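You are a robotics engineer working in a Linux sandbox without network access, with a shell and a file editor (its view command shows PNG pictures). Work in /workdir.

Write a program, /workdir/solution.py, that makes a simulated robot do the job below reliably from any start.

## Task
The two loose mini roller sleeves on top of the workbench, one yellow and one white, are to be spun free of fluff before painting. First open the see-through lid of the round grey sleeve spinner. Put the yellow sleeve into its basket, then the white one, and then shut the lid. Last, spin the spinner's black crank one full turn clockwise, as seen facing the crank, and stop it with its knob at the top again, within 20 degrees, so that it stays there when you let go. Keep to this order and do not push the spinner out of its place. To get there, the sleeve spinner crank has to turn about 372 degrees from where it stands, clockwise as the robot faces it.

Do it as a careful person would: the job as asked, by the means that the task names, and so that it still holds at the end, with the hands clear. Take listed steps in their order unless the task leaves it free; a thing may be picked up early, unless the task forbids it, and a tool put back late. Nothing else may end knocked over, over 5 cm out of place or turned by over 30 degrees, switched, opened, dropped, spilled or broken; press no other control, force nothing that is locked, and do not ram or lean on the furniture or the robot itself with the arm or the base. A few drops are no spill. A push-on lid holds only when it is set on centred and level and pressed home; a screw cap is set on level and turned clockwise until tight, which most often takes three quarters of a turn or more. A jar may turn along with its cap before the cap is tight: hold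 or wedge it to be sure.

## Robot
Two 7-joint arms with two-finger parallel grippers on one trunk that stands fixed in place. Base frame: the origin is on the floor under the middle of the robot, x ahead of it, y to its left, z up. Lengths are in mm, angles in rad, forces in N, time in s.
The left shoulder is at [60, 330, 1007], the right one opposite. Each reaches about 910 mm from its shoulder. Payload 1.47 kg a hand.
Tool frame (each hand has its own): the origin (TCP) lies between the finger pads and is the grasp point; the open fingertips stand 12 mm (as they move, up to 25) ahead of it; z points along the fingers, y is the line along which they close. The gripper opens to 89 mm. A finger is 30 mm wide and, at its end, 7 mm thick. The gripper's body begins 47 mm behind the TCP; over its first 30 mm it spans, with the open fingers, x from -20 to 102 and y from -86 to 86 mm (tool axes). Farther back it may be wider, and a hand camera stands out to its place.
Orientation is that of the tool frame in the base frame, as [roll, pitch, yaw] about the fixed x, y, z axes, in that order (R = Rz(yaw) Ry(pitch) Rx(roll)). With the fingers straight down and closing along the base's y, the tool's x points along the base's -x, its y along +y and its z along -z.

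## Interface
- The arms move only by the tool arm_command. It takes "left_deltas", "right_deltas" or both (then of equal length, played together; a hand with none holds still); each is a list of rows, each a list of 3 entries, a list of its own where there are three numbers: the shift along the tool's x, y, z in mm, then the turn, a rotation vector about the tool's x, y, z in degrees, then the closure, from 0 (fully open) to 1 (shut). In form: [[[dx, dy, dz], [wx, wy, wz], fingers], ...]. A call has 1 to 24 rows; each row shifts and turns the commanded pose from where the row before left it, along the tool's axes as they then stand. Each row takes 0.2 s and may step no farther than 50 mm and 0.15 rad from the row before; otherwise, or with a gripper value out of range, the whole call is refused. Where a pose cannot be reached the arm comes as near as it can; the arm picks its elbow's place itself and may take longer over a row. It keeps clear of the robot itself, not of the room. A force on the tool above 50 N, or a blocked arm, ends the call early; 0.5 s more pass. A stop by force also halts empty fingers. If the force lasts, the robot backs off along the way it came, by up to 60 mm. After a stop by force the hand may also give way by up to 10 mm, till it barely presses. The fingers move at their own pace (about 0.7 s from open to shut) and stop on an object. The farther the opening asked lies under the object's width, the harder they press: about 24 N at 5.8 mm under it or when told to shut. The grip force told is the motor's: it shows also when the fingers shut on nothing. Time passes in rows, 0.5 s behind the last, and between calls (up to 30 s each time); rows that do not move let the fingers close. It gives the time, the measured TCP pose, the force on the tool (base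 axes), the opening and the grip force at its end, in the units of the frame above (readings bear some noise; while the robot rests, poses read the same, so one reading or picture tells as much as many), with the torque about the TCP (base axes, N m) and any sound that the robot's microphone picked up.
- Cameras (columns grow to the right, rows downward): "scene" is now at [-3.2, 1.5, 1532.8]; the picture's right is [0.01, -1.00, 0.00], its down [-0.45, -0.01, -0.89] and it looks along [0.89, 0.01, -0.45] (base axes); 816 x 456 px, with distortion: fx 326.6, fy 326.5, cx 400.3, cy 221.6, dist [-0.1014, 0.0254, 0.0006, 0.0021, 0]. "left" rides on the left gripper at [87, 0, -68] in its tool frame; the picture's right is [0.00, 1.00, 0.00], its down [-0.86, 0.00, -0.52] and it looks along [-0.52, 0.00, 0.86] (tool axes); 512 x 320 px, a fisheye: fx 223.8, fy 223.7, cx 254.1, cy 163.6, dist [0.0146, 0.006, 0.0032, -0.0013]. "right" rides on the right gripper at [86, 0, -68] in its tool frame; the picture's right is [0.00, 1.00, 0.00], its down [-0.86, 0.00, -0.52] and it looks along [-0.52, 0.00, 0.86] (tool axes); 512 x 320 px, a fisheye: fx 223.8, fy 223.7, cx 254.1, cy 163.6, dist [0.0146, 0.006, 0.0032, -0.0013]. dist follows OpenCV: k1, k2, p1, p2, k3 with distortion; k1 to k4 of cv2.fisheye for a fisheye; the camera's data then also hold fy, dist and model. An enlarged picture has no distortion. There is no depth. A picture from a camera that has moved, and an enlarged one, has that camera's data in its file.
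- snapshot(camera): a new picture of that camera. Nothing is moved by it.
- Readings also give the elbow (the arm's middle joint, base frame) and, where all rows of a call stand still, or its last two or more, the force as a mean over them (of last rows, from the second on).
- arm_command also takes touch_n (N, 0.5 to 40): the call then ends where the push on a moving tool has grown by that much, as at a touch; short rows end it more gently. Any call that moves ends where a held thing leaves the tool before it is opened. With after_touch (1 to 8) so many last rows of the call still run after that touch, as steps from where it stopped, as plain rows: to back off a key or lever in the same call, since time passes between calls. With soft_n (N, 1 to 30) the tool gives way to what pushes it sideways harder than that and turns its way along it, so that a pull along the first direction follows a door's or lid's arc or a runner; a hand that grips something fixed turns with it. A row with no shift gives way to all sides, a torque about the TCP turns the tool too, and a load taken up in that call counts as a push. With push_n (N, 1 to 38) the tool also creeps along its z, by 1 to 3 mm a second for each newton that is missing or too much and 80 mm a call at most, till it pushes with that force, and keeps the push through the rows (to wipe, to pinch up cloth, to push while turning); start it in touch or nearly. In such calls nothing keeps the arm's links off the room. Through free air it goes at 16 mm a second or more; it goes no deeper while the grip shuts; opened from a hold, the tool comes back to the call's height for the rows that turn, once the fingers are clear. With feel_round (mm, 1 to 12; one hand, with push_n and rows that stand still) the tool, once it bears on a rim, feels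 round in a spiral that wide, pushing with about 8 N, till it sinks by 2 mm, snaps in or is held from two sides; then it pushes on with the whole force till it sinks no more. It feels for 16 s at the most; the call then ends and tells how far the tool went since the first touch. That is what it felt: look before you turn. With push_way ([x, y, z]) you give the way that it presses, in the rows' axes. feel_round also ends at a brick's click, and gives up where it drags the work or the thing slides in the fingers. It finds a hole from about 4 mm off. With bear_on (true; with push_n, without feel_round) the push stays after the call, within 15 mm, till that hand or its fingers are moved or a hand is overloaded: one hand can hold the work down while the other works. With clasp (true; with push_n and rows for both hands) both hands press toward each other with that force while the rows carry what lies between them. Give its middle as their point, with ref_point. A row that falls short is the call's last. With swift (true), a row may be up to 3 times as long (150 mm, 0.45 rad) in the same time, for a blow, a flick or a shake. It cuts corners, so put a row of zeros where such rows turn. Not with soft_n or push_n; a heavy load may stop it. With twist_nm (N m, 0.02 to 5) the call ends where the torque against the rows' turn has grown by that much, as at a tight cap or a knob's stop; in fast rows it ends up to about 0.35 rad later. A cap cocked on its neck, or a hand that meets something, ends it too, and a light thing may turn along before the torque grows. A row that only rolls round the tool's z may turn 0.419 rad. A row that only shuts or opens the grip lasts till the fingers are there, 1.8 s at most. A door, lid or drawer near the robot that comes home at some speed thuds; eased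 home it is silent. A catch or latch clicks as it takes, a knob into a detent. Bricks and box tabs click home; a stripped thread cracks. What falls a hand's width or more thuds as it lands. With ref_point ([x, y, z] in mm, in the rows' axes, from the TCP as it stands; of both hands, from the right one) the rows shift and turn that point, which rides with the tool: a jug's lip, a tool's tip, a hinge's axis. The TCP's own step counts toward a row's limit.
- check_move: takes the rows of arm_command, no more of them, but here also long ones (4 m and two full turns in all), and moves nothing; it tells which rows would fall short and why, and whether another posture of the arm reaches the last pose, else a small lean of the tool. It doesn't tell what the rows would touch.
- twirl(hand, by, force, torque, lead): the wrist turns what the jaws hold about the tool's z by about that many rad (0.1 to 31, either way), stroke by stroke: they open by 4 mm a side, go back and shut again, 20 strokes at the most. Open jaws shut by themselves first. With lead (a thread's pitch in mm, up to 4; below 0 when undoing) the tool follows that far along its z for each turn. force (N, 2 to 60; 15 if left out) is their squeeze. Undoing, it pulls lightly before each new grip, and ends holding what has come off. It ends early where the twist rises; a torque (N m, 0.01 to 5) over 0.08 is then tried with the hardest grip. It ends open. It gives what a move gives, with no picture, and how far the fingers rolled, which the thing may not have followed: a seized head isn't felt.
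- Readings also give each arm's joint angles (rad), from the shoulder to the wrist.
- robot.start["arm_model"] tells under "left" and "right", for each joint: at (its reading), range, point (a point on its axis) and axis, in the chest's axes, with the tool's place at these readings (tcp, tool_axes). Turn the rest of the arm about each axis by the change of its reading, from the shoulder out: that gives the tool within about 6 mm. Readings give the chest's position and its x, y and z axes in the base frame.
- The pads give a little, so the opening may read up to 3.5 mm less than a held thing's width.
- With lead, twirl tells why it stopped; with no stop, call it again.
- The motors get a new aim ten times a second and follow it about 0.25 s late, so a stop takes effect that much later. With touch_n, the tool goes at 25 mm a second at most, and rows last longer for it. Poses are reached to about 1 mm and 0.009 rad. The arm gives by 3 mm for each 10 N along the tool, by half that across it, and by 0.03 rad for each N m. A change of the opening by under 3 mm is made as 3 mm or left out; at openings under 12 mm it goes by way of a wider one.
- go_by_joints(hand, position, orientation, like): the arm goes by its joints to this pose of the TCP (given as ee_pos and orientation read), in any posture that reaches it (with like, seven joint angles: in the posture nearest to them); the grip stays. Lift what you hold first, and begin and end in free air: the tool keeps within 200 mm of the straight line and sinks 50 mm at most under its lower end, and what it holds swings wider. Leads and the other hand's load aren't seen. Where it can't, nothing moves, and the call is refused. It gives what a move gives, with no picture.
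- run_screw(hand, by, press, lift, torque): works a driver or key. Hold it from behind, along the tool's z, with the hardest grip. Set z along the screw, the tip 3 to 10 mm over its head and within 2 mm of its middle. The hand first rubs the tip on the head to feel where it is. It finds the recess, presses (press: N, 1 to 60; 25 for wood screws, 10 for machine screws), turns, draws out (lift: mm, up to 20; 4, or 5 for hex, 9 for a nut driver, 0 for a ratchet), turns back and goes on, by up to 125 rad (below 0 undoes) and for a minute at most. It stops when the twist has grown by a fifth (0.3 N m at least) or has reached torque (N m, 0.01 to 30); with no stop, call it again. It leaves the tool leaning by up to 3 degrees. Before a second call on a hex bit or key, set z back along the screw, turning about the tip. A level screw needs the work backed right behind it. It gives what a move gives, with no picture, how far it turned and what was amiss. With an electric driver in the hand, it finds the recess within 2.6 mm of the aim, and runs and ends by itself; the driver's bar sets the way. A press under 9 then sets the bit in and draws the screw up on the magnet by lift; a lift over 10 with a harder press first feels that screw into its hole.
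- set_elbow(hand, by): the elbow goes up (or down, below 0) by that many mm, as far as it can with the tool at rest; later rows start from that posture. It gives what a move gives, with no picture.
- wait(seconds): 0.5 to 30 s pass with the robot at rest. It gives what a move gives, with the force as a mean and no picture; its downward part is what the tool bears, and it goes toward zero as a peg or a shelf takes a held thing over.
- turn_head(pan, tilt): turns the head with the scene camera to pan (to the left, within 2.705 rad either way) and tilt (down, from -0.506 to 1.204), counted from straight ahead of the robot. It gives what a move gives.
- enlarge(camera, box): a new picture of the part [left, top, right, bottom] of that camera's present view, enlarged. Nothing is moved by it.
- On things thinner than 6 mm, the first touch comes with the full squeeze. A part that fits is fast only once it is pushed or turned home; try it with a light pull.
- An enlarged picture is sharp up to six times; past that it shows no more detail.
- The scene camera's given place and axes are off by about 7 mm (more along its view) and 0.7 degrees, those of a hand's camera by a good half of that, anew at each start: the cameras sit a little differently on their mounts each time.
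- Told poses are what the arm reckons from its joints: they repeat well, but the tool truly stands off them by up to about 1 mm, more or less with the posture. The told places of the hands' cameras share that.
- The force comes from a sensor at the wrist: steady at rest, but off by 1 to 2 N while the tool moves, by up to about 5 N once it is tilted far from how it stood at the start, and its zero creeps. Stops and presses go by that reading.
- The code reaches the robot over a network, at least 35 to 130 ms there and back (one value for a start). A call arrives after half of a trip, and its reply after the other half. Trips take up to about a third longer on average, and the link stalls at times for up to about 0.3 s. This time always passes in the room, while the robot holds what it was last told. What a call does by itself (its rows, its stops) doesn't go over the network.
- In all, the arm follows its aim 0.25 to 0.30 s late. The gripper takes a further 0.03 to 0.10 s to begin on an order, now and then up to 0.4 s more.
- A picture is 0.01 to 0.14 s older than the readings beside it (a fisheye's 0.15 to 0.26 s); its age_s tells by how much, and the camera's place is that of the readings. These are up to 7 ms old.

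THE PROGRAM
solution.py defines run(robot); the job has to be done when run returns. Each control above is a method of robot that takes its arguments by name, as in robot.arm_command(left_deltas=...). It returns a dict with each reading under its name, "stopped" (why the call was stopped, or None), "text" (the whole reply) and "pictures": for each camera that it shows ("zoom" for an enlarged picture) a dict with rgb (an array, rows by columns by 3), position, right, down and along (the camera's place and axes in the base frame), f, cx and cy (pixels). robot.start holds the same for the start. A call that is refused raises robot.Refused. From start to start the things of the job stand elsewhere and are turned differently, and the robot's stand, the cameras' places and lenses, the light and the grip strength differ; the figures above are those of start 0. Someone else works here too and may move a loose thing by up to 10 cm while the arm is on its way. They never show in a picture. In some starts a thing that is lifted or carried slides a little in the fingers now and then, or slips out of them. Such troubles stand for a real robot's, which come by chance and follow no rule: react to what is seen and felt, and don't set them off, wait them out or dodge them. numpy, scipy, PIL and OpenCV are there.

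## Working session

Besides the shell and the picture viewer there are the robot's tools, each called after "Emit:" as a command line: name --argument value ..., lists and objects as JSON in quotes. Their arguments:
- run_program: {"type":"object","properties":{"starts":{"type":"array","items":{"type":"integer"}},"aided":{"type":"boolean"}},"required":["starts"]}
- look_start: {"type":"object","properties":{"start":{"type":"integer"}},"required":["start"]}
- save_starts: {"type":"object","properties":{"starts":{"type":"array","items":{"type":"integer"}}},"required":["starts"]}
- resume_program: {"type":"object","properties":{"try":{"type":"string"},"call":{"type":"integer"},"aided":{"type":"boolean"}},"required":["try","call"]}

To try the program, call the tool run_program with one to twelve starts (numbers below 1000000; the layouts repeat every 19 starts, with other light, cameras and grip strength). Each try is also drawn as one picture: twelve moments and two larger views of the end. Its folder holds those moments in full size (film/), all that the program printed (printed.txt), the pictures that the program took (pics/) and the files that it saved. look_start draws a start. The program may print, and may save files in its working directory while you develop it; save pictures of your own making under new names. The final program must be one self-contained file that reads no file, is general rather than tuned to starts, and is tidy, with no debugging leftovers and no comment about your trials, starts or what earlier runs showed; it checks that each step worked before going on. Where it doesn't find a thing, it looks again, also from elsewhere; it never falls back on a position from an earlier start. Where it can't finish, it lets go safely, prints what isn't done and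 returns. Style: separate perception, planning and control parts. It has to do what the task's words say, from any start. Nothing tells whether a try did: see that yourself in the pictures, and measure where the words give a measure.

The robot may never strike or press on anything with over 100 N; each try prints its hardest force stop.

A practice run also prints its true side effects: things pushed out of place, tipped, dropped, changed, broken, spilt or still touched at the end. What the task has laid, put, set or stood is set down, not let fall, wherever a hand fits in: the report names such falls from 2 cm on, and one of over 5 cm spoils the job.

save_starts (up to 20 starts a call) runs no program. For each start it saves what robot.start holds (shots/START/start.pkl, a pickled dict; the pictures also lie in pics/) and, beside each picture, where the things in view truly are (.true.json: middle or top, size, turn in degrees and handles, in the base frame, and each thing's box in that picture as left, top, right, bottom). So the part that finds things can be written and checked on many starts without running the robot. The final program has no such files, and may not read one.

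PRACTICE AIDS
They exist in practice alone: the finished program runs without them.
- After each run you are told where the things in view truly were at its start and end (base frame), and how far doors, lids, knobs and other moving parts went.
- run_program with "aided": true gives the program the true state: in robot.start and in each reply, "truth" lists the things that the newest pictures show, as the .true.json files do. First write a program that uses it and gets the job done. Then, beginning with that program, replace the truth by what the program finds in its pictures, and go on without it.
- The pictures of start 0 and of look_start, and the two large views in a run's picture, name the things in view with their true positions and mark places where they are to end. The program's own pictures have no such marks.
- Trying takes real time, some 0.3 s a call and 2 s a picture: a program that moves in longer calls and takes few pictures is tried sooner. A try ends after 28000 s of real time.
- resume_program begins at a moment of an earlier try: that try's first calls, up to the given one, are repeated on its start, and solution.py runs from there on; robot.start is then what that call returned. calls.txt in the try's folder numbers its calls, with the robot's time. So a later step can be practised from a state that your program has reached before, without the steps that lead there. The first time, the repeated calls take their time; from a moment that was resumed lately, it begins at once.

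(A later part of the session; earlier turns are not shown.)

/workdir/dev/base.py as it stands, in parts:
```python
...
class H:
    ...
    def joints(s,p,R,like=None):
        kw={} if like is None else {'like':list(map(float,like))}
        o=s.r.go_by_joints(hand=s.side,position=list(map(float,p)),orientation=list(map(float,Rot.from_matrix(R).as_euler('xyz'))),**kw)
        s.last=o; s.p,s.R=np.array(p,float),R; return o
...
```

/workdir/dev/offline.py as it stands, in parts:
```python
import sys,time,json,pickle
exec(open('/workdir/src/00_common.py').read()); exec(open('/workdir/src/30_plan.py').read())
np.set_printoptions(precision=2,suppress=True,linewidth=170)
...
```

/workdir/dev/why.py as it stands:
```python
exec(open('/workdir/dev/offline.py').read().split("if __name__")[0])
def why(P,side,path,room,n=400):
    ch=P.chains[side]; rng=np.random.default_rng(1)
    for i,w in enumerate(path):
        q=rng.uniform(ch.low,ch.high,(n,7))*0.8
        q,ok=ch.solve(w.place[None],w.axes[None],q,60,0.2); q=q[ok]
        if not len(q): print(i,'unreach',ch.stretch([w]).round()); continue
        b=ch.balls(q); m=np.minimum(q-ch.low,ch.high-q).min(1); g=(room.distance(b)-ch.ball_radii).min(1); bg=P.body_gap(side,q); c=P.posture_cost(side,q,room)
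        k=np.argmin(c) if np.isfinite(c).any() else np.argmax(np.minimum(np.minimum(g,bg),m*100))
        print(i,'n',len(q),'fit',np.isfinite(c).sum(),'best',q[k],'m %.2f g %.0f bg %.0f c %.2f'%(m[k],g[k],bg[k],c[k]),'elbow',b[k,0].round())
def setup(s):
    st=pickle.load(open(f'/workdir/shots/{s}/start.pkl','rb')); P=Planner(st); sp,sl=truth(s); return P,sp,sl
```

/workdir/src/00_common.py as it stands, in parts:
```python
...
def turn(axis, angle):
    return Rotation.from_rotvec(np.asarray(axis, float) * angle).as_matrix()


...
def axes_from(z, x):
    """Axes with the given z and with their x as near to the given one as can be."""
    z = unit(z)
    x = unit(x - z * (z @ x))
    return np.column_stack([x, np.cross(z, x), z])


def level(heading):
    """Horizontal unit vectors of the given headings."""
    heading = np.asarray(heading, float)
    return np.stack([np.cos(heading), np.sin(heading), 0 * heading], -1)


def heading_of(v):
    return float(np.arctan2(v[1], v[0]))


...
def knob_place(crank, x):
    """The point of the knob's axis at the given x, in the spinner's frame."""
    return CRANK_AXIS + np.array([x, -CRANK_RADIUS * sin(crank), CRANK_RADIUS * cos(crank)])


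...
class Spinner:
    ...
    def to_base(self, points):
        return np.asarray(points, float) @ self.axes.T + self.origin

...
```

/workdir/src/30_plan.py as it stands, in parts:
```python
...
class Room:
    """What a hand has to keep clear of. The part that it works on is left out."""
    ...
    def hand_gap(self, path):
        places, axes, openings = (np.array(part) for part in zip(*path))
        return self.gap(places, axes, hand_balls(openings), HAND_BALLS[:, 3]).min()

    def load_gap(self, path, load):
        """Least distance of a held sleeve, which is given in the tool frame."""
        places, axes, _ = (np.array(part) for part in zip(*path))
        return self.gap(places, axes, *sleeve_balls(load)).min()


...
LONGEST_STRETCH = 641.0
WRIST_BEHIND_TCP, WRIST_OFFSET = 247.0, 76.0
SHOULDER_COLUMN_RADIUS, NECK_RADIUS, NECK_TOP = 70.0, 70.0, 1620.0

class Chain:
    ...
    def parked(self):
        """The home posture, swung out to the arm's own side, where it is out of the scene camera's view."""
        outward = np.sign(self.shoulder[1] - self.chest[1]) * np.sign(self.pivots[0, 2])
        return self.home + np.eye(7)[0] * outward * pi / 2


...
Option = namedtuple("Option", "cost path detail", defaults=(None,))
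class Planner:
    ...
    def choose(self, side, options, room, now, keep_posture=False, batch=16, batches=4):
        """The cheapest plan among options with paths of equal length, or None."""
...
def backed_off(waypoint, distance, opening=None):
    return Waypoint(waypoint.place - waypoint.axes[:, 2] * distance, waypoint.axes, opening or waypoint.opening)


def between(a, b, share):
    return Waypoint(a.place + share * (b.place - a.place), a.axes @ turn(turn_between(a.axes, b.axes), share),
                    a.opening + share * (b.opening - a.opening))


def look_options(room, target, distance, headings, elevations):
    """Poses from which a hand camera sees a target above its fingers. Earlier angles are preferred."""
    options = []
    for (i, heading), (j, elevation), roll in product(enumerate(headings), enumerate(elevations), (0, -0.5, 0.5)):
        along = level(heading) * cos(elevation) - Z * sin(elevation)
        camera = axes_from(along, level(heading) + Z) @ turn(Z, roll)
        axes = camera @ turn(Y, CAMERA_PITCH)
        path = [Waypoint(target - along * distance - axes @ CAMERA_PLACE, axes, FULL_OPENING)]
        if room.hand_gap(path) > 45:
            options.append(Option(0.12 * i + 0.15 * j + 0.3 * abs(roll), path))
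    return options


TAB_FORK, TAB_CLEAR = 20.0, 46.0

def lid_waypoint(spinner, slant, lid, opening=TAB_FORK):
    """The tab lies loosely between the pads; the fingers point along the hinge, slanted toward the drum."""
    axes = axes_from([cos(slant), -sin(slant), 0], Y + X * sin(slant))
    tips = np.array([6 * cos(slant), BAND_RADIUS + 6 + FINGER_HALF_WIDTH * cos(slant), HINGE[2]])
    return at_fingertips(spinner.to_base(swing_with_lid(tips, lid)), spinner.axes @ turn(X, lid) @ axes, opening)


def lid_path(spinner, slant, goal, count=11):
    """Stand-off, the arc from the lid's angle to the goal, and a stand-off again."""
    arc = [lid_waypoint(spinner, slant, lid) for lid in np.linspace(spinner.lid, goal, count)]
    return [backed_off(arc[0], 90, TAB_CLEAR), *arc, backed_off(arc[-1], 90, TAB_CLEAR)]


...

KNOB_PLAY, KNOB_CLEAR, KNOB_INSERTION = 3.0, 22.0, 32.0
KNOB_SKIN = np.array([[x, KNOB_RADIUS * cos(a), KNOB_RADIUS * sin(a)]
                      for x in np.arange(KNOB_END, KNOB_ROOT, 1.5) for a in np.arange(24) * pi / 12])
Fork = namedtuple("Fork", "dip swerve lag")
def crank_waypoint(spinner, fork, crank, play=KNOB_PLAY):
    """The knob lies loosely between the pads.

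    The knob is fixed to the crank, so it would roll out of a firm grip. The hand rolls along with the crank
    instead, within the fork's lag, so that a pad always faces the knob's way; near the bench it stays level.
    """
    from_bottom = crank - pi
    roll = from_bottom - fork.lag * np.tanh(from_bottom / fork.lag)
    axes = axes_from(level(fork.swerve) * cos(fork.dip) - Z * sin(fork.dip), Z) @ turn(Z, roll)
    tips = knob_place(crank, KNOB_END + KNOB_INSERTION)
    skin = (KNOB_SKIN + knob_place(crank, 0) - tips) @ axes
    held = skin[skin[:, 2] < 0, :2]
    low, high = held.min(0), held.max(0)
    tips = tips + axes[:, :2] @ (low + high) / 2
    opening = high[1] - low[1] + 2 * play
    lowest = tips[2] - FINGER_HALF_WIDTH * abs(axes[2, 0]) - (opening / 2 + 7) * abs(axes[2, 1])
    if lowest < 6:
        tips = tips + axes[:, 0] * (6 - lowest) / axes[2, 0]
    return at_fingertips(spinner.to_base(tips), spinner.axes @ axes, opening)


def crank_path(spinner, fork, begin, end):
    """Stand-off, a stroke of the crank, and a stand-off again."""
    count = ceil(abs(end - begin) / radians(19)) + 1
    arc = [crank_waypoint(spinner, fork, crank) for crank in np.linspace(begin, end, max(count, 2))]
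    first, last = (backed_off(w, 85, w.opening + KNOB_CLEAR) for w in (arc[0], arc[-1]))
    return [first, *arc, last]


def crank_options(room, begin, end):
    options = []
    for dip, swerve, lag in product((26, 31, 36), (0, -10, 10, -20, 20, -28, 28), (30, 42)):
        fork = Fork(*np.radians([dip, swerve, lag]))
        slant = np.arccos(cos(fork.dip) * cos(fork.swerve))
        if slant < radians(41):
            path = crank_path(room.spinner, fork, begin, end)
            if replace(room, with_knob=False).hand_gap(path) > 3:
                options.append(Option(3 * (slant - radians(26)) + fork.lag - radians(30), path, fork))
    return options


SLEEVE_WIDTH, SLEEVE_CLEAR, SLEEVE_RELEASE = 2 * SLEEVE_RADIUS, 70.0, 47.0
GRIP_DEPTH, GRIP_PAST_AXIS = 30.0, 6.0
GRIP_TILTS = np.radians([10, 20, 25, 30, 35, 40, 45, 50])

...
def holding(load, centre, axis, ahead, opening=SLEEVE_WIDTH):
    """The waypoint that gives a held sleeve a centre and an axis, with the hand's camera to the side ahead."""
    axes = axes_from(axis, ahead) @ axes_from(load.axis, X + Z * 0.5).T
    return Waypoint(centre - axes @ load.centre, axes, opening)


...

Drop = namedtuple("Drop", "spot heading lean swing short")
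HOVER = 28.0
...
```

```bash
cd /workdir && python3 - <<'EOF'
import re
s=open('src/30_plan.py').read()

# ---- looks
old=s[s.index('def look_options('):s.index('TAB_FORK, TAB_CLEAR')]
new='''def look_options(room, target, distance, heading, elevation, roll=0.0):
    """Poses from which a hand camera sees a target above its fingers, as nearly as can be from the given angles."""
    options = []
    for offsets in np.radians(list(product(range(-60, 61, 15), (-15, 0, 15, 30), (-20, 0, 20)))):
        toward, down, rolled = np.array([heading, elevation, roll]) + offsets
        along = level(toward) * cos(down) - Z * sin(down)
        axes = axes_from(along, level(toward) * sin(down) + Z * cos(down)) @ turn(Z, rolled) @ turn(Y, CAMERA_PITCH)
        path = [Waypoint(target - along * distance - axes @ CAMERA_PLACE, axes, FULL_OPENING)]
        if room.hand_gap(path) > 45:
            options.append(Option(1.5 * np.linalg.norm(offsets), path))
    return options


'''
s=s.replace(old,new)

old=s[s.index('def lid_path('):s.index('KNOB_PLAY, KNOB_CLEAR')]
new='''def lid_path(spinner, slants, goal):
    """Stand-off, the arc from the lid's angle to the goal, and a stand-off again; slants are at shut and open."""
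    arc = [lid_waypoint(spinner, np.interp(lid, [0, LID_OPEN], slants), lid)
           for lid in np.linspace(spinner.lid, goal, 11)]
    return [backed_off(arc[0], 75, TAB_CLEAR), *arc, backed_off(arc[-1], 75, TAB_CLEAR)]


def lid_options(room, goal):
    options = []
    for slants in np.radians(list(product((0, 8, 20, 35, 50, 65), (0, 8, 20, 35)))):
        path = lid_path(room.spinner, slants, goal)
        if replace(room, with_lid=False).hand_gap(path) > 2:
            options.append(Option(0.6 * np.abs(slants - radians(8)).sum(), path, slants))
    return options


'''
s=s.replace(old,new)
s=s.replace('''product((26, 31, 36), (0, -10, 10, -20, 20, -28, 28), (30, 42)):''','''product((26, 34), (0, -12, 12, -24, 24, -33, 33, -42, 42), (30, 42)):''')
s=s.replace('if slant < radians(41):','if slant < radians(50):')
open('src/30_plan.py','w').write(s)
EOF
cat > /tmp/a.py <<'EOF'
exec(open('/workdir/dev/why.py').read())
for s in map(int,sys.argv[1:]):
    P,sp,sl=setup(s); room=Room(sp,tuple(sl)); print('==',s,sp.origin)
    for side in SIDES:
        ch=P.chains[side]; now=ch.parked()
        for a,b in ((0,LID_OPEN),(LID_OPEN,0)):
            r=replace(room,spinner=replace(sp,lid=a))
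            t=time.time(); p=P.choose(side,lid_options(r,b),replace(r,with_lid=False),now)
            print(side,'lid',p and (round(p.cost,2),np.degrees(p.detail).round(),p.joints[0],p.joints[-1]),round(time.time()-t,1))
        for b,e in ((-12,180),(180,360)):
            t=time.time(); p=P.choose(side,crank_options(Room(sp),radians(b),radians(e)),Room(sp),now)
            print(side,'crank',b,e,p and (round(p.cost,2),np.degrees(p.detail).round(),p.joints[0],p.joints[-1]),round(time.time()-t,1))
        for h,e,r in ((0,35,0),(35,55,45),(-35,55,-45)):
            t=time.time(); p=P.choose(side,look_options(room,sp.origin+Z*110,400,sp.yaw+radians(h),radians(e),radians(r)),room,now)
            print(side,'look',h,e,r,p and (round(p.cost,2),p.joints[0]),round(time.time()-t,1))
EOF
(python3 /tmp/a.py 13 0 2 > /tmp/o1 &  python3 /tmp/a.py 18 4 9 > /tmp/o2; wait; cat /tmp/o1 /tmp/o2) 2>&1 | sed 's/np.float64//g; s/array//g'
```

```text
== 13 [ 346.78 -559.07  880.  ]
left lid None 0.0
left lid None 0.0
left crank -12 180 None 0.2
left crank 180 360 None 0.3
left look 0 35 0 ((1.1), ([ 0.63,  0.33,  0.83,  1.6 , -1.57,  0.44,  1.45])) 0.1
left look 35 55 45 ((1.15), ([ 0.71,  0.61,  1.06,  1.25, -1.28,  0.73,  0.43])) 0.1
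left look -35 55 -45 ((0.38), ([ 0.77,  0.4 ,  0.7 ,  1.37, -1.05,  0.62,  1.44])) 0.1
right lid ((0.68), ([20., 20.]), ([ 0.1 , -0.52,  0.49,  2.64, -1.32,  1.52,  0.59]), ([ 0.08, -1.28, -0.31,  1.98, -0.85,  1.21,  0.43])) 0.2
right lid ((0.61), ([20., 20.]), ([-0.17, -1.21, -0.34,  2.01, -0.6 ,  1.06,  0.27]), ([-0.35, -0.74,  0.84,  2.66, -1.16,  1.22,  0.49])) 0.3
right crank -12 180 None 0.3
right crank 180 360 None 0.3
right look 0 35 0 ((0.88), ([ 0.56, -1.21,  0.4 ,  2.62, -0.89,  1.83,  1.53])) 0.1
right look 35 55 45 ((0.62), ([-0.46, -1.27, -0.12,  2.35, -0.24,  1.24,  0.47])) 0.1
right look -35 55 -45 ((0.27), ([ 0.  , -1.24,  0.34,  2.51, -0.63,  1.37,  0.65])) 0.1
== 0 [ 640. -100.  880.]
left lid None 0.0
left lid None 0.0
left crank -12 180 ((1.84), ([34.,  0., 30.]), ([ 0.96,  0.35,  0.49,  1.74,  1.91, -1.27,  1.63]), ([ 0.91,  0.54,  0.57,  1.88,  1.71, -1.26, -0.88])) 0.4
left crank 180 360 ((1.01), ([26.,  0., 30.]), ([ 1.52,  0.09, -0.26,  2.3 , -1.44,  1.02,  2.27]), ([ 1.55, -0.1 , -0.26,  2.22, -1.32,  1.13, -0.62])) 0.3
left look 0 35 0 ((0.8), ([-0.2 ,  0.73,  1.94,  1.94, -1.89,  1.85,  1.72])) 0.1
left look 35 55 45 ((0.34), ([ 1.09,  0.45,  0.2 ,  1.11, -1.14,  1.47,  1.01])) 0.1
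left look -35 55 -45 ((0.31), ([ 0.04, -0.47,  0.65,  2.14, -0.51,  0.51,  1.42])) 0.1
right lid ((0.47), ([8., 8.]), ([ 1.51,  0.2 , -0.56,  1.98, -1.76,  1.12,  0.66]), ([ 1.11, -0.72, -0.57,  1.99, -1.43,  0.65,  1.16])) 0.3
right lid ((0.45), ([8., 8.]), ([ 0.82, -0.62, -0.46,  2.01, -1.24,  0.47,  1.1 ]), ([ 1.17,  0.18, -0.2 ,  1.99, -1.81,  1.18,  0.64])) 0.3
right crank -12 180 ((0.87), ([ 34., -12.,  30.]), ([ 1.1 , -0.42,  0.03,  2.43, -1.08,  1.14, -0.99]), ([ 0.99, -0.29,  0.08,  2.6 , -1.24,  0.97,  2.12])) 0.3
right crank 180 360 ((1.46), ([34., 12., 30.]), ([ 1.79, -0.19, -0.53,  2.78,  1.43, -0.89, -0.66]), ([ 1.77, -0.42, -0.45,  2.51,  1.77, -1.03,  1.37])) 0.4
right look 0 35 0 ((0.72), ([-0.04, -0.96,  0.61,  2.59, -0.43,  0.33,  0.98])) 0.1
right look 35 55 45 ((0.3), ([ 0.3 , -0.79,  0.05,  2.5 , -0.32,  0.4 ,  0.9 ])) 0.1
right look -35 55 -45 ((0.31), ([ 0.33, -0.29,  0.56,  1.96, -0.9 ,  1.03,  0.93])) 0.1
== 2 [ 690. -150.  880.]
left lid None 0.0
left lid None 0.0
left crank -12 180 ((1.12), ([ 34., -12.,  30.]), ([ 0.71,  0.38,  0.69,  1.72,  1.78, -1.09,  1.48]), ([ 0.77,  0.55,  0.62,  1.87,  1.54, -1.07, -1.01])) 0.3
left crank 180 360 ((0.48), ([26.,  0., 30.]), ([ 0.77,  0.3 ,  0.46,  2.06, -1.55,  1.1 ,  2.22]), ([ 0.76,  0.12,  0.47,  2.  , -1.36,  1.09, -0.66])) 0.3
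left look 0 35 0 ((0.49), ([ 0.37,  0.27,  1.03,  1.95, -1.8 ,  1.49,  2.08])) 0.1
left look 35 55 45 ((0.7), ([ 1.47,  0.32, -0.49,  1.37, -0.85,  0.95,  0.8 ])) 0.1
left look -35 55 -45 ((0.33), ([-0.04, -0.16,  0.81,  1.88, -0.83,  0.62,  1.63])) 0.1
right lid ((0.59), ([8., 8.]), ([ 1.53,  0.2 , -0.75,  2.  , -1.87,  0.97,  0.72]), ([ 0.97, -0.55, -0.72,  1.9 , -1.21,  0.37,  0.99])) 0.3
right lid ((0.47), ([8., 8.]), ([ 1.18, -0.66, -0.79,  1.88, -1.39,  0.51,  1.05]), ([ 1.78,  0.28, -1.05,  2.  , -1.81,  0.89,  0.74])) 0.3
right crank -12 180 ((0.51), ([ 26., -12.,  30.]), ([ 0.53, -0.51,  0.36,  2.59, -1.21,  0.84, -0.94]), ([ 0.53, -0.3 ,  0.36,  2.69, -1.52,  0.84,  2.3 ])) 0.4
right crank 180 360 ((0.97), ([34.,  0., 30.]), ([ 1.18, -0.05, -0.1 ,  2.65,  1.5 , -0.83, -0.66]), ([ 1.15, -0.24, -0.07,  2.38,  1.89, -0.9 ,  1.35])) 0.3
right look 0 35 0 ((0.46), ([ 1.03, -0.25,  0.06,  2.72,  1.23, -1.22, -0.62])) 0.2
right look 35 55 45 ((0.28), ([-0.54, -0.8 ,  0.57,  2.37,  0.98,  0.53, -0.19])) 0.2
right look -35 55 -45 ((0.28), ([-0.24, -0.45,  0.81,  2.04, -0.61,  0.71,  0.67])) 0.1
== 18 [594.07 381.78 880.  ]
left lid ((1.43), ([65.,  8.]), ([-1.74, -0.59,  0.49,  2.69,  1.74,  1.8 , -0.58]), ([-2.08, -1.39,  0.62,  1.17,  1.05,  1.24,  0.31])) 0.2
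left lid ((1.95), ([65.,  8.]), ([-0.08,  0.35,  1.02,  1.15, -1.76,  1.67,  1.24]), ([ 0.32, -1.39, -1.09,  2.79,  0.55,  0.33, -0.04])) 0.2
left crank -12 180 ((1.15), ([ 34., -12.,  30.]), ([ 0.42, -0.22,  0.57,  2.37,  2.18, -1.17,  1.73]), ([ 0.41,  0.06,  0.67,  2.55,  1.95, -1.14, -0.61])) 0.3
left crank 180 360 ((0.57), ([26., 12., 30.]), ([ 0.98, -0.03, -0.03,  2.41, -1.  ,  1.48,  2.44]), ([ 1.09, -0.2 , -0.1 ,  2.29, -0.99,  1.68, -0.39])) 0.3
left look 0 35 0 ((0.34), ([ 0.27, -0.43,  0.72,  2.45, -1.19,  1.53,  2.09])) 0.1
left look 35 55 45 ((0.27), ([ 0.06, -0.04,  0.65,  1.69, -1.03,  1.62,  1.22])) 0.1
left look -35 55 -45 ((0.28), ([-0.06, -0.98,  0.3 ,  2.48, -0.59,  0.9 ,  1.51])) 0.1
right lid None 0.0
right lid None 0.0
right crank -12 180 ((0.52), ([ 26., -12.,  30.]), ([ 0.97,  0.12,  0.19,  2.  , -1.62,  0.53, -0.94]), ([ 0.73,  0.29,  0.44,  2.06, -1.99,  0.64,  2.23])) 0.3
right crank 180 360 ((1.09), ([34.,  0., 30.]), ([ 0.68,  0.46,  0.69,  2.01,  1.19, -0.65, -1.06]), ([ 0.42,  0.46,  1.09,  1.72,  1.64, -0.77,  0.93])) 0.3
right look 0 35 0 ((0.39), ([ 0.83,  0.23,  0.39,  2.21,  0.56, -0.9 , -0.43])) 0.1
right look 35 55 45 ((0.32), ([0.79, 0.19, 0.06, 1.63, 0.35, 0.29, 0.08])) 0.1
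right look -35 55 -45 ((0.37), ([ 0.74,  0.43,  0.61,  1.28, -1.15,  0.82,  0.64])) 0.1
== 4 [640. -50. 880.]
left lid None 0.0
left lid None 0.0
left crank -12 180 ((1.88), ([ 26., -24.,  30.]), ([ 1.1 , -0.25,  0.2 ,  2.6 ,  1.45, -0.73,  1.94]), ([ 1.29,  0.09, -0.03,  2.75,  0.98, -0.93, -0.27])) 0.4
left crank 180 360 ((0.93), ([34.,  0., 30.]), ([ 1.37, -0.11, -0.23,  2.42, -1.36,  0.91,  2.1 ]), ([ 1.42, -0.29, -0.22,  2.32, -1.19,  1.06, -0.8 ])) 0.3
left look 0 35 0 ((0.74), ([ 1.09, -0.24,  0.07,  2.1 , -1.32,  1.09,  1.73])) 0.1
left look 35 55 45 ((0.32), ([ 1.2 ,  0.24, -0.03,  1.39, -1.05,  1.35,  1.03])) 0.1
left look -35 55 -45 ((0.3), ([ 0.15, -0.55,  0.47,  2.26, -0.46,  0.46,  1.31])) 0.1
right lid ((0.47), ([8., 8.]), ([ 1.37,  0.33, -0.38,  1.81, -1.7 ,  1.16,  0.6 ]), ([ 0.99, -0.59, -0.46,  1.96, -1.36,  0.61,  1.23])) 0.3
right lid ((0.45), ([8., 8.]), ([ 1.06, -0.61, -0.49,  1.96, -1.4 ,  0.65,  1.24]), ([ 1.47,  0.34, -0.5 ,  1.81, -1.67,  1.12,  0.6 ])) 0.3
right crank -12 180 ((0.82), ([26., 12., 30.]), ([ 0.42, -0.69,  0.44,  2.71, -1.24,  0.37, -1.09]), ([ 0.63, -0.41,  0.31,  2.77, -1.84,  0.57,  2.36])) 0.3
right crank 180 360 ((1.67), ([34., 12., 30.]), ([ 0.99, -0.02,  0.31,  2.61,  1.52, -0.82, -0.68]), ([ 0.91, -0.21,  0.34,  2.34,  1.98, -0.82,  1.3 ])) 0.4
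right look 0 35 0 ((0.73), ([ 0.1 , -0.76,  0.61,  2.43, -0.8 ,  0.5 ,  1.35])) 0.1
right look 35 55 45 ((0.3), ([ 0.14, -0.74,  0.29,  2.45, -0.15,  0.38,  0.88])) 0.1
right look -35 55 -45 ((0.31), ([ 0.14, -0.14,  0.85,  1.8 , -0.96,  1.14,  1.  ])) 0.1
== 9 [690. -50. 880.]
left lid None 0.0
left lid None 0.0
left crank -12 180 ((1.03), ([34.,  0., 30.]), ([ 0.59,  0.26,  0.72,  1.89,  1.85, -1.16,  1.61]), ([ 0.65,  0.46,  0.69,  2.05,  1.61, -1.17, -0.86])) 0.3
left crank 180 360 ((0.5), ([26.,  0., 30.]), ([ 0.88,  0.01,  0.2 ,  2.39, -1.59,  0.92,  2.29]), ([ 0.88, -0.19,  0.19,  2.33, -1.36,  0.91, -0.66])) 0.3
left look 0 35 0 ((0.39), ([ 1.81, -0.18, -0.56,  2.29, -1.76,  1.32,  2.14])) 0.1
left look 35 55 45 ((0.31), ([ 1.42,  0.35, -0.45,  1.3 , -0.89,  1.19,  0.92])) 0.1
left look -35 55 -45 ((0.3), ([-0.03, -0.43,  0.57,  2.17, -0.43,  0.38,  1.25])) 0.1
right lid ((0.62), ([ 8., 20.]), ([ 1.1 ,  0.4 , -0.17,  1.69, -1.77,  1.12,  0.58]), ([ 0.54, -0.28, -0.23,  1.66, -0.52,  0.58,  0.61])) 0.2
right lid ((0.54), ([ 8., 20.]), ([ 0.17, -0.27,  0.06,  1.68, -0.33,  0.54,  0.49]), ([ 0.75,  0.4 ,  0.26,  1.7 , -1.88,  1.24,  0.55])) 0.3
right crank -12 180 ((0.39), ([26.,  0., 30.]), ([ 1.03, -0.34, -0.01,  2.47, -1.42,  0.88, -0.88]), ([ 1.09, -0.16, -0.1 ,  2.56, -1.68,  0.86,  2.31])) 0.4
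right crank 180 360 ((0.94), ([34.,  0., 30.]), ([ 0.55,  0.27,  0.69,  2.3 ,  1.6 , -1.04, -0.78]), ([ 0.44,  0.08,  0.78,  2.07,  1.91, -1.03,  1.39])) 0.3
right look 0 35 0 ((0.41), ([ 1.14, -0.48, -0.07,  2.58, -1.8 ,  1.13,  2.13])) 0.2
right look 35 55 45 ((0.3), ([-0.36, -0.7 ,  0.68,  2.33,  0.56,  0.36,  0.32])) 0.2
right look -35 55 -45 ((0.32), ([ 1.41,  0.  , -0.44,  1.7 , -1.06,  1.14,  0.99])) 0.2
```

```bash
cd /workdir && cat > /tmp/a.py <<'EOF'
exec(open('/workdir/dev/why.py').read())
P,sp,sl=setup(13); room=Room(sp)
for b,e in ((-12,180),(180,360)):
  for dip in (15,20,26,34):
    for sw in (-24,-33,-42,-50):
      out=[]
      for lag in (30,42,55):
        path=crank_path(sp,Fork(*np.radians([dip,sw,lag])),radians(b),radians(e))
        g=replace(room,with_knob=False).hand_gap(path)
        ps=[P.choose(side,[Option(0,path)],room,P.chains[side].parked()) for side in SIDES]
        out.append((round(g),round(max(w.opening for w in path[1:-1])),[p and round(p.cost,1) for p in ps]))
      print(b,e,dip,sw,out)
why(P,'left',crank_path(sp,Fork(*np.radians([26,-42,30])),radians(180),radians(360)),room)
why(P,'left',crank_path(sp,Fork(*np.radians([26,-42,30])),radians(-12),radians(180)),room)
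EOF
python3 /tmp/a.py | sed 's/np.float64//g; s/array//g'
```

```text
-12 180 15 -24 [(-7, 43, [None, None]), (-7, 43, [None, None]), (-7, 43, [None, None])]
-12 180 15 -33 [(-7, 47, [None, None]), (-7, 46, [None, None]), (-7, 46, [None, None])]
-12 180 15 -42 [(-7, 51, [None, None]), (-7, 50, [None, None]), (-7, 50, [None, None])]
-12 180 15 -50 [(-8, 55, [None, None]), (-8, 55, [None, None]), (-8, 55, [(1.4), None])]
-12 180 20 -24 [(3, 44, [None, None]), (3, 44, [None, None]), (3, 44, [None, None])]
-12 180 20 -33 [(3, 48, [None, None]), (3, 48, [None, None]), (3, 47, [None, None])]
-12 180 20 -42 [(1, 51, [None, None]), (1, 51, [None, None]), (1, 50, [None, None])]
-12 180 20 -50 [(-3, 55, [None, None]), (-3, 55, [None, None]), (-3, 55, [(1.4), None])]
-12 180 26 -24 [(6, 46, [None, None]), (6, 46, [None, None]), (6, 46, [None, None])]
-12 180 26 -33 [(3, 49, [None, None]), (3, 49, [None, None]), (3, 49, [None, None])]
-12 180 26 -42 [(0, 53, [(1.5), None]), (0, 53, [(1.6), None]), (0, 52, [(1.4), None])]
-12 180 26 -50 [(-4, 57, [(1.4), None]), (-4, 56, [(1.4), None]), (-4, 56, [(1.3), None])]
-12 180 34 -24 [(4, 49, [None, None]), (4, 49, [None, None]), (5, 49, [None, None])]
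-12 180 34 -33 [(2, 51, [None, None]), (2, 51, [None, None]), (3, 51, [None, None])]
-12 180 34 -42 [(-2, 55, [(1.4), None]), (-1, 55, [(1.4), None]), (-1, 55, [(1.4), None])]
-12 180 34 -50 [(-5, 58, [(1.1), None]), (-5, 58, [(1.1), None]), (-5, 58, [(1.1), None])]
180 360 15 -24 [(-7, 43, [None, None]), (-7, 43, [None, None]), (-7, 43, [None, None])]
180 360 15 -33 [(-7, 47, [None, None]), (-7, 47, [None, None]), (-7, 47, [None, None])]
180 360 15 -42 [(-7, 51, [None, None]), (-7, 51, [(2.5), None]), (-7, 51, [None, None])]
180 360 15 -50 [(-8, 55, [(1.1), None]), (-8, 55, [(1.3), None]), (-8, 55, [(1.5), None])]
180 360 20 -24 [(3, 44, [None, None]), (3, 44, [None, None]), (3, 44, [None, None])]
180 360 20 -33 [(3, 48, [None, None]), (3, 48, [None, None]), (3, 48, [None, None])]
180 360 20 -42 [(1, 51, [None, None]), (1, 51, [None, None]), (1, 51, [None, None])]
180 360 20 -50 [(-3, 55, [(1.3), None]), (-3, 55, [(1.6), None]), (-3, 55, [(1.8), None])]
180 360 26 -24 [(6, 46, [None, None]), (6, 46, [None, None]), (6, 46, [None, None])]
180 360 26 -33 [(3, 49, [None, None]), (3, 49, [None, None]), (3, 49, [None, None])]
180 360 26 -42 [(0, 53, [(1.1), None]), (0, 53, [(1.3), None]), (0, 53, [None, None])]
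180 360 26 -50 [(-4, 57, [(1.0), None]), (-4, 57, [(1.1), None]), (-4, 57, [(1.1), None])]
180 360 34 -24 [(4, 49, [None, None]), (4, 49, [None, None]), (4, 49, [None, None])]
180 360 34 -33 [(1, 51, [None, None]), (2, 51, [None, None]), (1, 51, [None, None])]
180 360 34 -42 [(-2, 55, [(1.1), None]), (-2, 55, [(1.2), None]), (-2, 55, [None, None])]
180 360 34 -50 [(-6, 58, [(0.7), (2.0)]), (-5, 58, [(0.9), None]), (-6, 58, [(1.1), None])]
0 n 224 fit 96 best [ 1.22  0.53 -0.1   2.03 -0.66 -0.62  0.43] m 1.04 g 48 bg 44 c 0.12 elbow [ 130.  151. 1234.]
1 n 246 fit 104 best [-2.61 -1.07 -2.16  1.45 -2.41  0.15  1.54] m 0.44 g 47 bg 44 c 0.33 elbow [ 272.  155. 1121.]
2 n 247 fit 143 best [-2.59 -0.99 -2.24  1.45 -2.56  0.08  1.74] m 0.46 g 64 bg 57 c 0.05 elbow [ 263.  157. 1140.]
3 n 247 fit 148 best [ 0.51  1.07  1.18  1.77  0.63 -0.51 -1.68] m 0.99 g 50 bg 65 c 0.04 elbow [ 268.  157. 1131.]
4 n 247 fit 151 best [ 0.5   0.96  1.11  1.83  0.53 -0.45 -1.74] m 1.10 g 52 bg 70 c 0.00 elbow [ 260.  167. 1155.]
5 n 238 fit 149 best [ 0.73  0.7   0.53  1.87 -0.43 -0.41 -0.81] m 1.25 g 50 bg 52 c 0.00 elbow [ 209.  161. 1201.]
6 n 233 fit 163 best [ 0.6   0.71  0.74  1.9  -0.16 -0.36 -1.44] m 1.26 g 63 bg 37 c 0.26 elbow [ 221.  176. 1204.]
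7 n 274 fit 176 best [ 0.65  0.65  0.63  1.88 -0.38 -0.34 -1.48] m 1.28 g 84 bg 26 c 0.47 elbow [ 209.  177. 1215.]
8 n 280 fit 159 best [-2.48 -0.63 -2.5   1.87 -0.37 -0.3  -1.78] m 0.55 g 99 bg 22 c 0.57 elbow [ 203.  179. 1220.]
9 n 280 fit 169 best [-2.44 -0.61 -2.53  1.83 -0.39 -0.27 -2.04] m 0.52 g 112 bg 21 c 0.58 elbow [ 195.  176. 1223.]
10 n 262 fit 169 best [ 0.31  1.07  1.29  1.6  -1.91  0.3  -1.36] m 0.99 g 123 bg 24 c 0.58 elbow [ 295.  201. 1135.]
11 n 271 fit 184 best [ 0.37  1.06  1.26  1.56 -1.9   0.31 -1.66] m 1.00 g 124 bg 31 c 0.42 elbow [ 287.  188. 1137.]
12 n 246 fit 141 best [ 0.05  1.01  1.5   1.87 -1.91  0.39 -1.64] m 1.05 g 130 bg 43 c 0.13 elbow [ 307.  265. 1159.]
0 n 240 fit 131 best [ 0.05  0.86  1.39  1.86 -1.87  0.24 -2.41] m 0.64 g 147 bg 54 c 0.13 elbow [ 286.  267. 1191.]
1 n 259 fit 159 best [ 0.73  0.65  0.8   1.77  0.46 -0.25  1.94] m 1.12 g 121 bg 53 c 0.00 elbow [ 188.  165. 1219.]
2 n 257 fit 154 best [-2.29 -0.62 -2.54  1.75  0.03 -0.24  2.13] m 0.51 g 118 bg 40 c 0.20 elbow [ 174.  156. 1220.]
3 n 278 fit 150 best [-2.23 -0.65 -2.55  1.71  0.24 -0.24  1.63] m 0.51 g 114 bg 28 c 0.44 elbow [ 165.  145. 1215.]
4 n 255 fit 149 best [-2.17 -0.68 -2.57  1.67  0.34 -0.25  1.24] m 0.49 g 105 bg 19 c 0.63 elbow [ 159.  134. 1208.]
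5 n 261 fit 139 best [ 1.09  0.69  0.31  1.65 -0.28 -0.27  1.62] m 1.37 g 96 bg 13 c 0.75 elbow [ 150.  123. 1202.]
6 n 266 fit 103 best [ 1.13  0.72  0.28  1.63 -0.28 -0.3   1.33] m 1.34 g 81 bg 10 c 0.81 elbow [ 146.  115. 1194.]
7 n 268 fit 94 best [-2.11 -0.78 -2.6   1.63  0.28 -0.32  0.37] m 0.45 g 61 bg 9 c 0.83 elbow [ 160.  111. 1182.]
8 n 285 fit 69 best [ 1.04  0.8   0.49  1.65  0.12 -0.35  0.23] m 1.25 g 45 bg 10 c 0.81 elbow [ 162.  108. 1177.]
9 n 237 fit 81 best [ 0.99  0.84  0.55  1.66  0.14 -0.39 -0.13] m 1.22 g 29 bg 14 c 0.72 elbow [ 173.  107. 1169.]
10 n 247 fit 81 best [ 1.17  0.8   0.14  1.66 -0.43 -0.44  0.37] m 1.22 g 21 bg 22 c 0.57 elbow [ 150.   99. 1173.]
11 n 265 fit 133 best [-2.38 -0.97 -2.24  1.69  0.44 -0.46 -1.06] m 0.68 g 23 bg 25 c 0.54 elbow [ 220.  120. 1146.]
12 n 250 fit 125 best [-2.48 -1.04 -2.08  1.7   0.56 -0.49 -1.33] m 0.57 g 34 bg 34 c 0.35 elbow [ 242.  131. 1133.]
13 n 254 fit 96 best [ 0.72  0.57  0.57  2.1  -0.25 -0.52 -0.18] m 1.06 g 52 bg 44 c 0.12 elbow [ 188.  179. 1229.]
```

```bash
cd /workdir && python3 - <<'EOF'
s=open('src/30_plan.py').read()
s=s.replace("SHOULDER_COLUMN_RADIUS, NECK_RADIUS, NECK_TOP = 70.0, 70.0, 1620.0","SHOULDER_COLUMN_RADIUS, NECK_RADIUS, NECK_TOP = 58.0, 70.0, 1620.0")
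old=s[s.index("    tips = knob_place(crank, KNOB_END + KNOB_INSERTION)"):s.index("    lowest = tips[2]")]
new='''    tips = knob_place(crank, KNOB_END + KNOB_INSERTION)
    skin = (KNOB_SKIN + knob_place(crank, 0) - tips) @ axes
    for depth in range(0, -20, -1):
        held = skin[skin[:, 2] < depth, :2]
        low, high = held.min(0), held.max(0)
        middle, opening = np.r_[(low + high) / 2, depth], high[1] - low[1] + 2 * play
        foremost = tips[0] + axes[0] @ middle + np.abs(axes[0, :2]) @ [FINGER_HALF_WIDTH, opening / 2 + 7]
        if foremost < KNOB_ROOT - 3:
            break
    tips = tips + axes @ middle
'''
s=s.replace(old,new)
s=s.replace("GRIP_TILTS = np.radians([10, 20, 25, 30, 35, 40, 45, 50])","GRIP_TILTS = np.radians([10, 20, 25, 30, 35, 40, 45, 55, 65, 75])")
old=s[s.index('Drop = namedtuple('):]
new='''Drop = namedtuple("Drop", "foot heading lean swing short rise")
HOVER = 28.0


def place_path(load, drop):
    """High over the spot, down to a hover, standing on the spot, and away with open fingers.

    The sleeve comes swung foot first and short of its spot where the arm would not reach otherwise.
    """
    ahead = level(drop.heading)

    def standing(foot, lean, opening=SLEEVE_WIDTH):
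        axis = Z * cos(lean) - ahead * sin(lean)
        centre = foot + axis * SLEEVE_HALF + Z * SLEEVE_RADIUS * abs(sin(lean))
        return holding(load, centre, axis, ahead, opening)

    over = standing(drop.foot + Z * drop.rise - ahead * drop.short, drop.lean + drop.swing)
    hover, down = standing(drop.foot + Z * HOVER, drop.lean), standing(drop.foot, drop.lean, SLEEVE_RELEASE)
    return [over, *(between(over, hover, share) for share in (0.25, 0.5, 0.75)), hover, down,
            backed_off(down, 40), backed_off(down, 120)]


def basket_options(room, load, chain, leave_room, count=500):
    """Ways to stand a held sleeve in the basket; the first one goes to the far side to leave room."""
    random = np.random.default_rng(0)
    bearing = heading_of(room.spinner.origin - chain.shoulder)
    options = []
    for _ in range(count):
        forward = random.uniform(20, 36) if leave_room else random.uniform(-36, 36)
        sideways = random.normal(0, 5 if leave_room else 12)
        foot = room.spinner.origin + level(bearing) * forward + level(bearing + pi / 2) * sideways + Z * BASKET_FLOOR
        swerve = random.normal(0, 0.2)
        lean = random.choice([0, 0, radians(random.uniform(-9, 9))])
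        drop = Drop(foot, bearing + swerve, lean, radians(random.choice([0, 0, 10, 20, 30])), random.uniform(0, 45),
                    DRUM_TOP - BASKET_FLOOR + 35)
        if any(s.upright and np.linalg.norm((s.centre - foot)[:2]) < SLEEVE_WIDTH + 5 for s in room.sleeves):
            continue
        path = place_path(load, drop)
        stretch = chain.stretch(path)
        if stretch > LONGEST_STRETCH:
            continue
        gap = min(room.hand_gap(path), room.load_gap(path[:5], load))
        if gap > 4:
            cost = (max(16 - gap, 0) / 6 + 4 * abs(lean) + 0.4 * drop.swing + 0.3 * abs(swerve)
                    + max(stretch - 615, 0) / 80 + leave_room * max(30 - forward, 0) / 15)
            options.append(Option(cost, path, drop))
    return options


def relay_spots(spinner, shoulders):
    """Spots beside the spinner for setting a sleeve down to take it anew, handiest first."""
    spots = spinner.to_base([(x, y, 0) for x in range(-140, 61, 20) for y in range(220, 421, 20)])
    reach = np.linalg.norm(spots[:, None, :2] - shoulders[:, :2], axis=2)
    awkward = np.abs(reach.min(1) - 480) + 0.5 * np.maximum(reach.max(1) - 680, 0)
    return spots[np.argsort(awkward)]


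def bench_options(room, load, chain, spots):
    """Ways to stand a held sleeve on one of the spots, the earlier the better."""
    options = []
    for (rank, foot), swerve in product(enumerate(spots[:30]), np.radians([0, -20, 20, -40, 40])):
        drop = Drop(foot, heading_of(foot - chain.shoulder) + swerve, 0.0, 0.0, 0.0, 80.0)
        path = place_path(load, drop)
        if min(room.hand_gap(path), room.load_gap(path[:5], load)) > 20:
            options.append(Option(0.03 * rank + 0.5 * abs(swerve), path, drop))
    return options
'''
s=s.replace(old,new)
open('src/30_plan.py','w').write(s)
EOF
cat > /tmp/a.py <<'EOF'
exec(open('/workdir/dev/why.py').read())
P,sp,sl=setup(13); room=Room(sp)
for b,e in ((-12,180),(180,360)):
  for dip in (26,34):
    for sw in (0,-24,-33,-42,-50):
      out=[]
      for lag in (30,42,55):
        path=crank_path(sp,Fork(*np.radians([dip,sw,lag])),radians(b),radians(e))
        g=replace(room,with_knob=False).hand_gap(path)
        ps=[P.choose(side,[Option(0,path)],room,P.chains[side].parked()) for side in SIDES]
        out.append((round(g),round(max(w.opening for w in path[1:-1])),[p and round(p.cost,1) for p in ps]))
      print(b,e,dip,sw,out)
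EOF
python3 /tmp/a.py | sed 's/np.float64//g; s/array//g'; ls runs/005_start0 runs/005_start0/pics | head -40; cat runs/005_start0/calls.txt | head -20
```

```text
-12 180 26 0 [(7, 42, [None, None]), (7, 41, [None, None]), (7, 41, [None, None])]
-12 180 26 -24 [(6, 46, [None, None]), (6, 46, [None, None]), (6, 46, [None, None])]
-12 180 26 -33 [(5, 49, [None, None]), (5, 48, [None, None]), (5, 48, [None, None])]
-12 180 26 -42 [(5, 50, [(1.5), None]), (5, 50, [(1.6), None]), (5, 48, [(1.3), None])]
-12 180 26 -50 [(5, 49, [(1.4), None]), (5, 49, [(1.7), None]), (5, 48, [(1.2), None])]
-12 180 34 0 [(7, 46, [None, None]), (7, 46, [None, None]), (7, 46, [None, None])]
-12 180 34 -24 [(5, 49, [None, None]), (5, 48, [None, None]), (6, 48, [None, None])]
-12 180 34 -33 [(4, 49, [None, None]), (4, 49, [None, None]), (4, 49, [None, None])]
-12 180 34 -42 [(5, 50, [(1.4), None]), (5, 50, [(1.4), None]), (5, 49, [(1.3), None])]
-12 180 34 -50 [(5, 49, [(0.8), None]), (5, 49, [(0.9), None]), (5, 49, [(0.9), (2.2)])]
180 360 26 0 [(7, 41, [None, None]), (7, 41, [None, None]), (7, 42, [None, None])]
180 360 26 -24 [(6, 46, [None, None]), (6, 46, [None, None]), (6, 46, [None, None])]
180 360 26 -33 [(5, 48, [(1.6), None]), (5, 49, [(1.7), None]), (5, 48, [None, None])]
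180 360 26 -42 [(5, 50, [(1.1), None]), (5, 50, [(1.1), None]), (5, 50, [(1.2), None])]
180 360 26 -50 [(5, 49, [(0.9), None]), (5, 49, [(1.3), None]), (5, 49, [(1.0), None])]
180 360 34 0 [(7, 46, [None, None]), (7, 46, [None, None]), (7, 46, [None, None])]
180 360 34 -24 [(5, 48, [None, None]), (5, 49, [None, None]), (5, 48, [None, None])]
180 360 34 -33 [(4, 49, [(1.6), (1.6)]), (4, 48, [(1.6), (1.7)]), (4, 49, [None, None])]
180 360 34 -42 [(5, 49, [(0.8), None]), (5, 50, [(1.1), None]), (5, 49, [(1.2), (1.7)])]
180 360 34 -50 [(5, 51, [(0.5), None]), (5, 49, [(0.6), None]), (4, 51, [(0.8), None])]
runs/005_start0:
calls.txt
film
film.png
pics
printed.txt
saved.pkl
solution.py

runs/005_start0/pics:
000_left.json
000_left.png
000_right.json
000_right.png
000_scene.json
000_scene.png
004_right.json
004_right.png
006_zoom.json
006_zoom.png
007_zoom.json
007_zoom.png
009_zoom.json
009_zoom.png
010_zoom.json
010_zoom.png
012_zoom.json
012_zoom.png
013_zoom.json
013_zoom.png
015_zoom.json
015_zoom.png
016_zoom.json
016_zoom.png
020_zoom.json
020_zoom.png
023_scene.json
023_scene.png
025_scene.json
025_scene.png
1 4.4 s go_by_joints
2 5.8 s arm_command
3 5.8 s snapshot
4 6.7 s arm_command
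5 6.8 s enlarge
6 6.9 s enlarge
7 8.1 s arm_command
8 8.2 s enlarge
9 8.3 s enlarge
10 9.3 s arm_command
11 9.4 s enlarge
12 9.5 s enlarge
13 10.5 s arm_command
14 10.6 s enlarge
15 10.7 s enlarge
16 11.7 s arm_command
17 13.7 s arm_command
18 13.8 s enlarge
19 14.8 s arm_command
20 15.8 s arm_command
```

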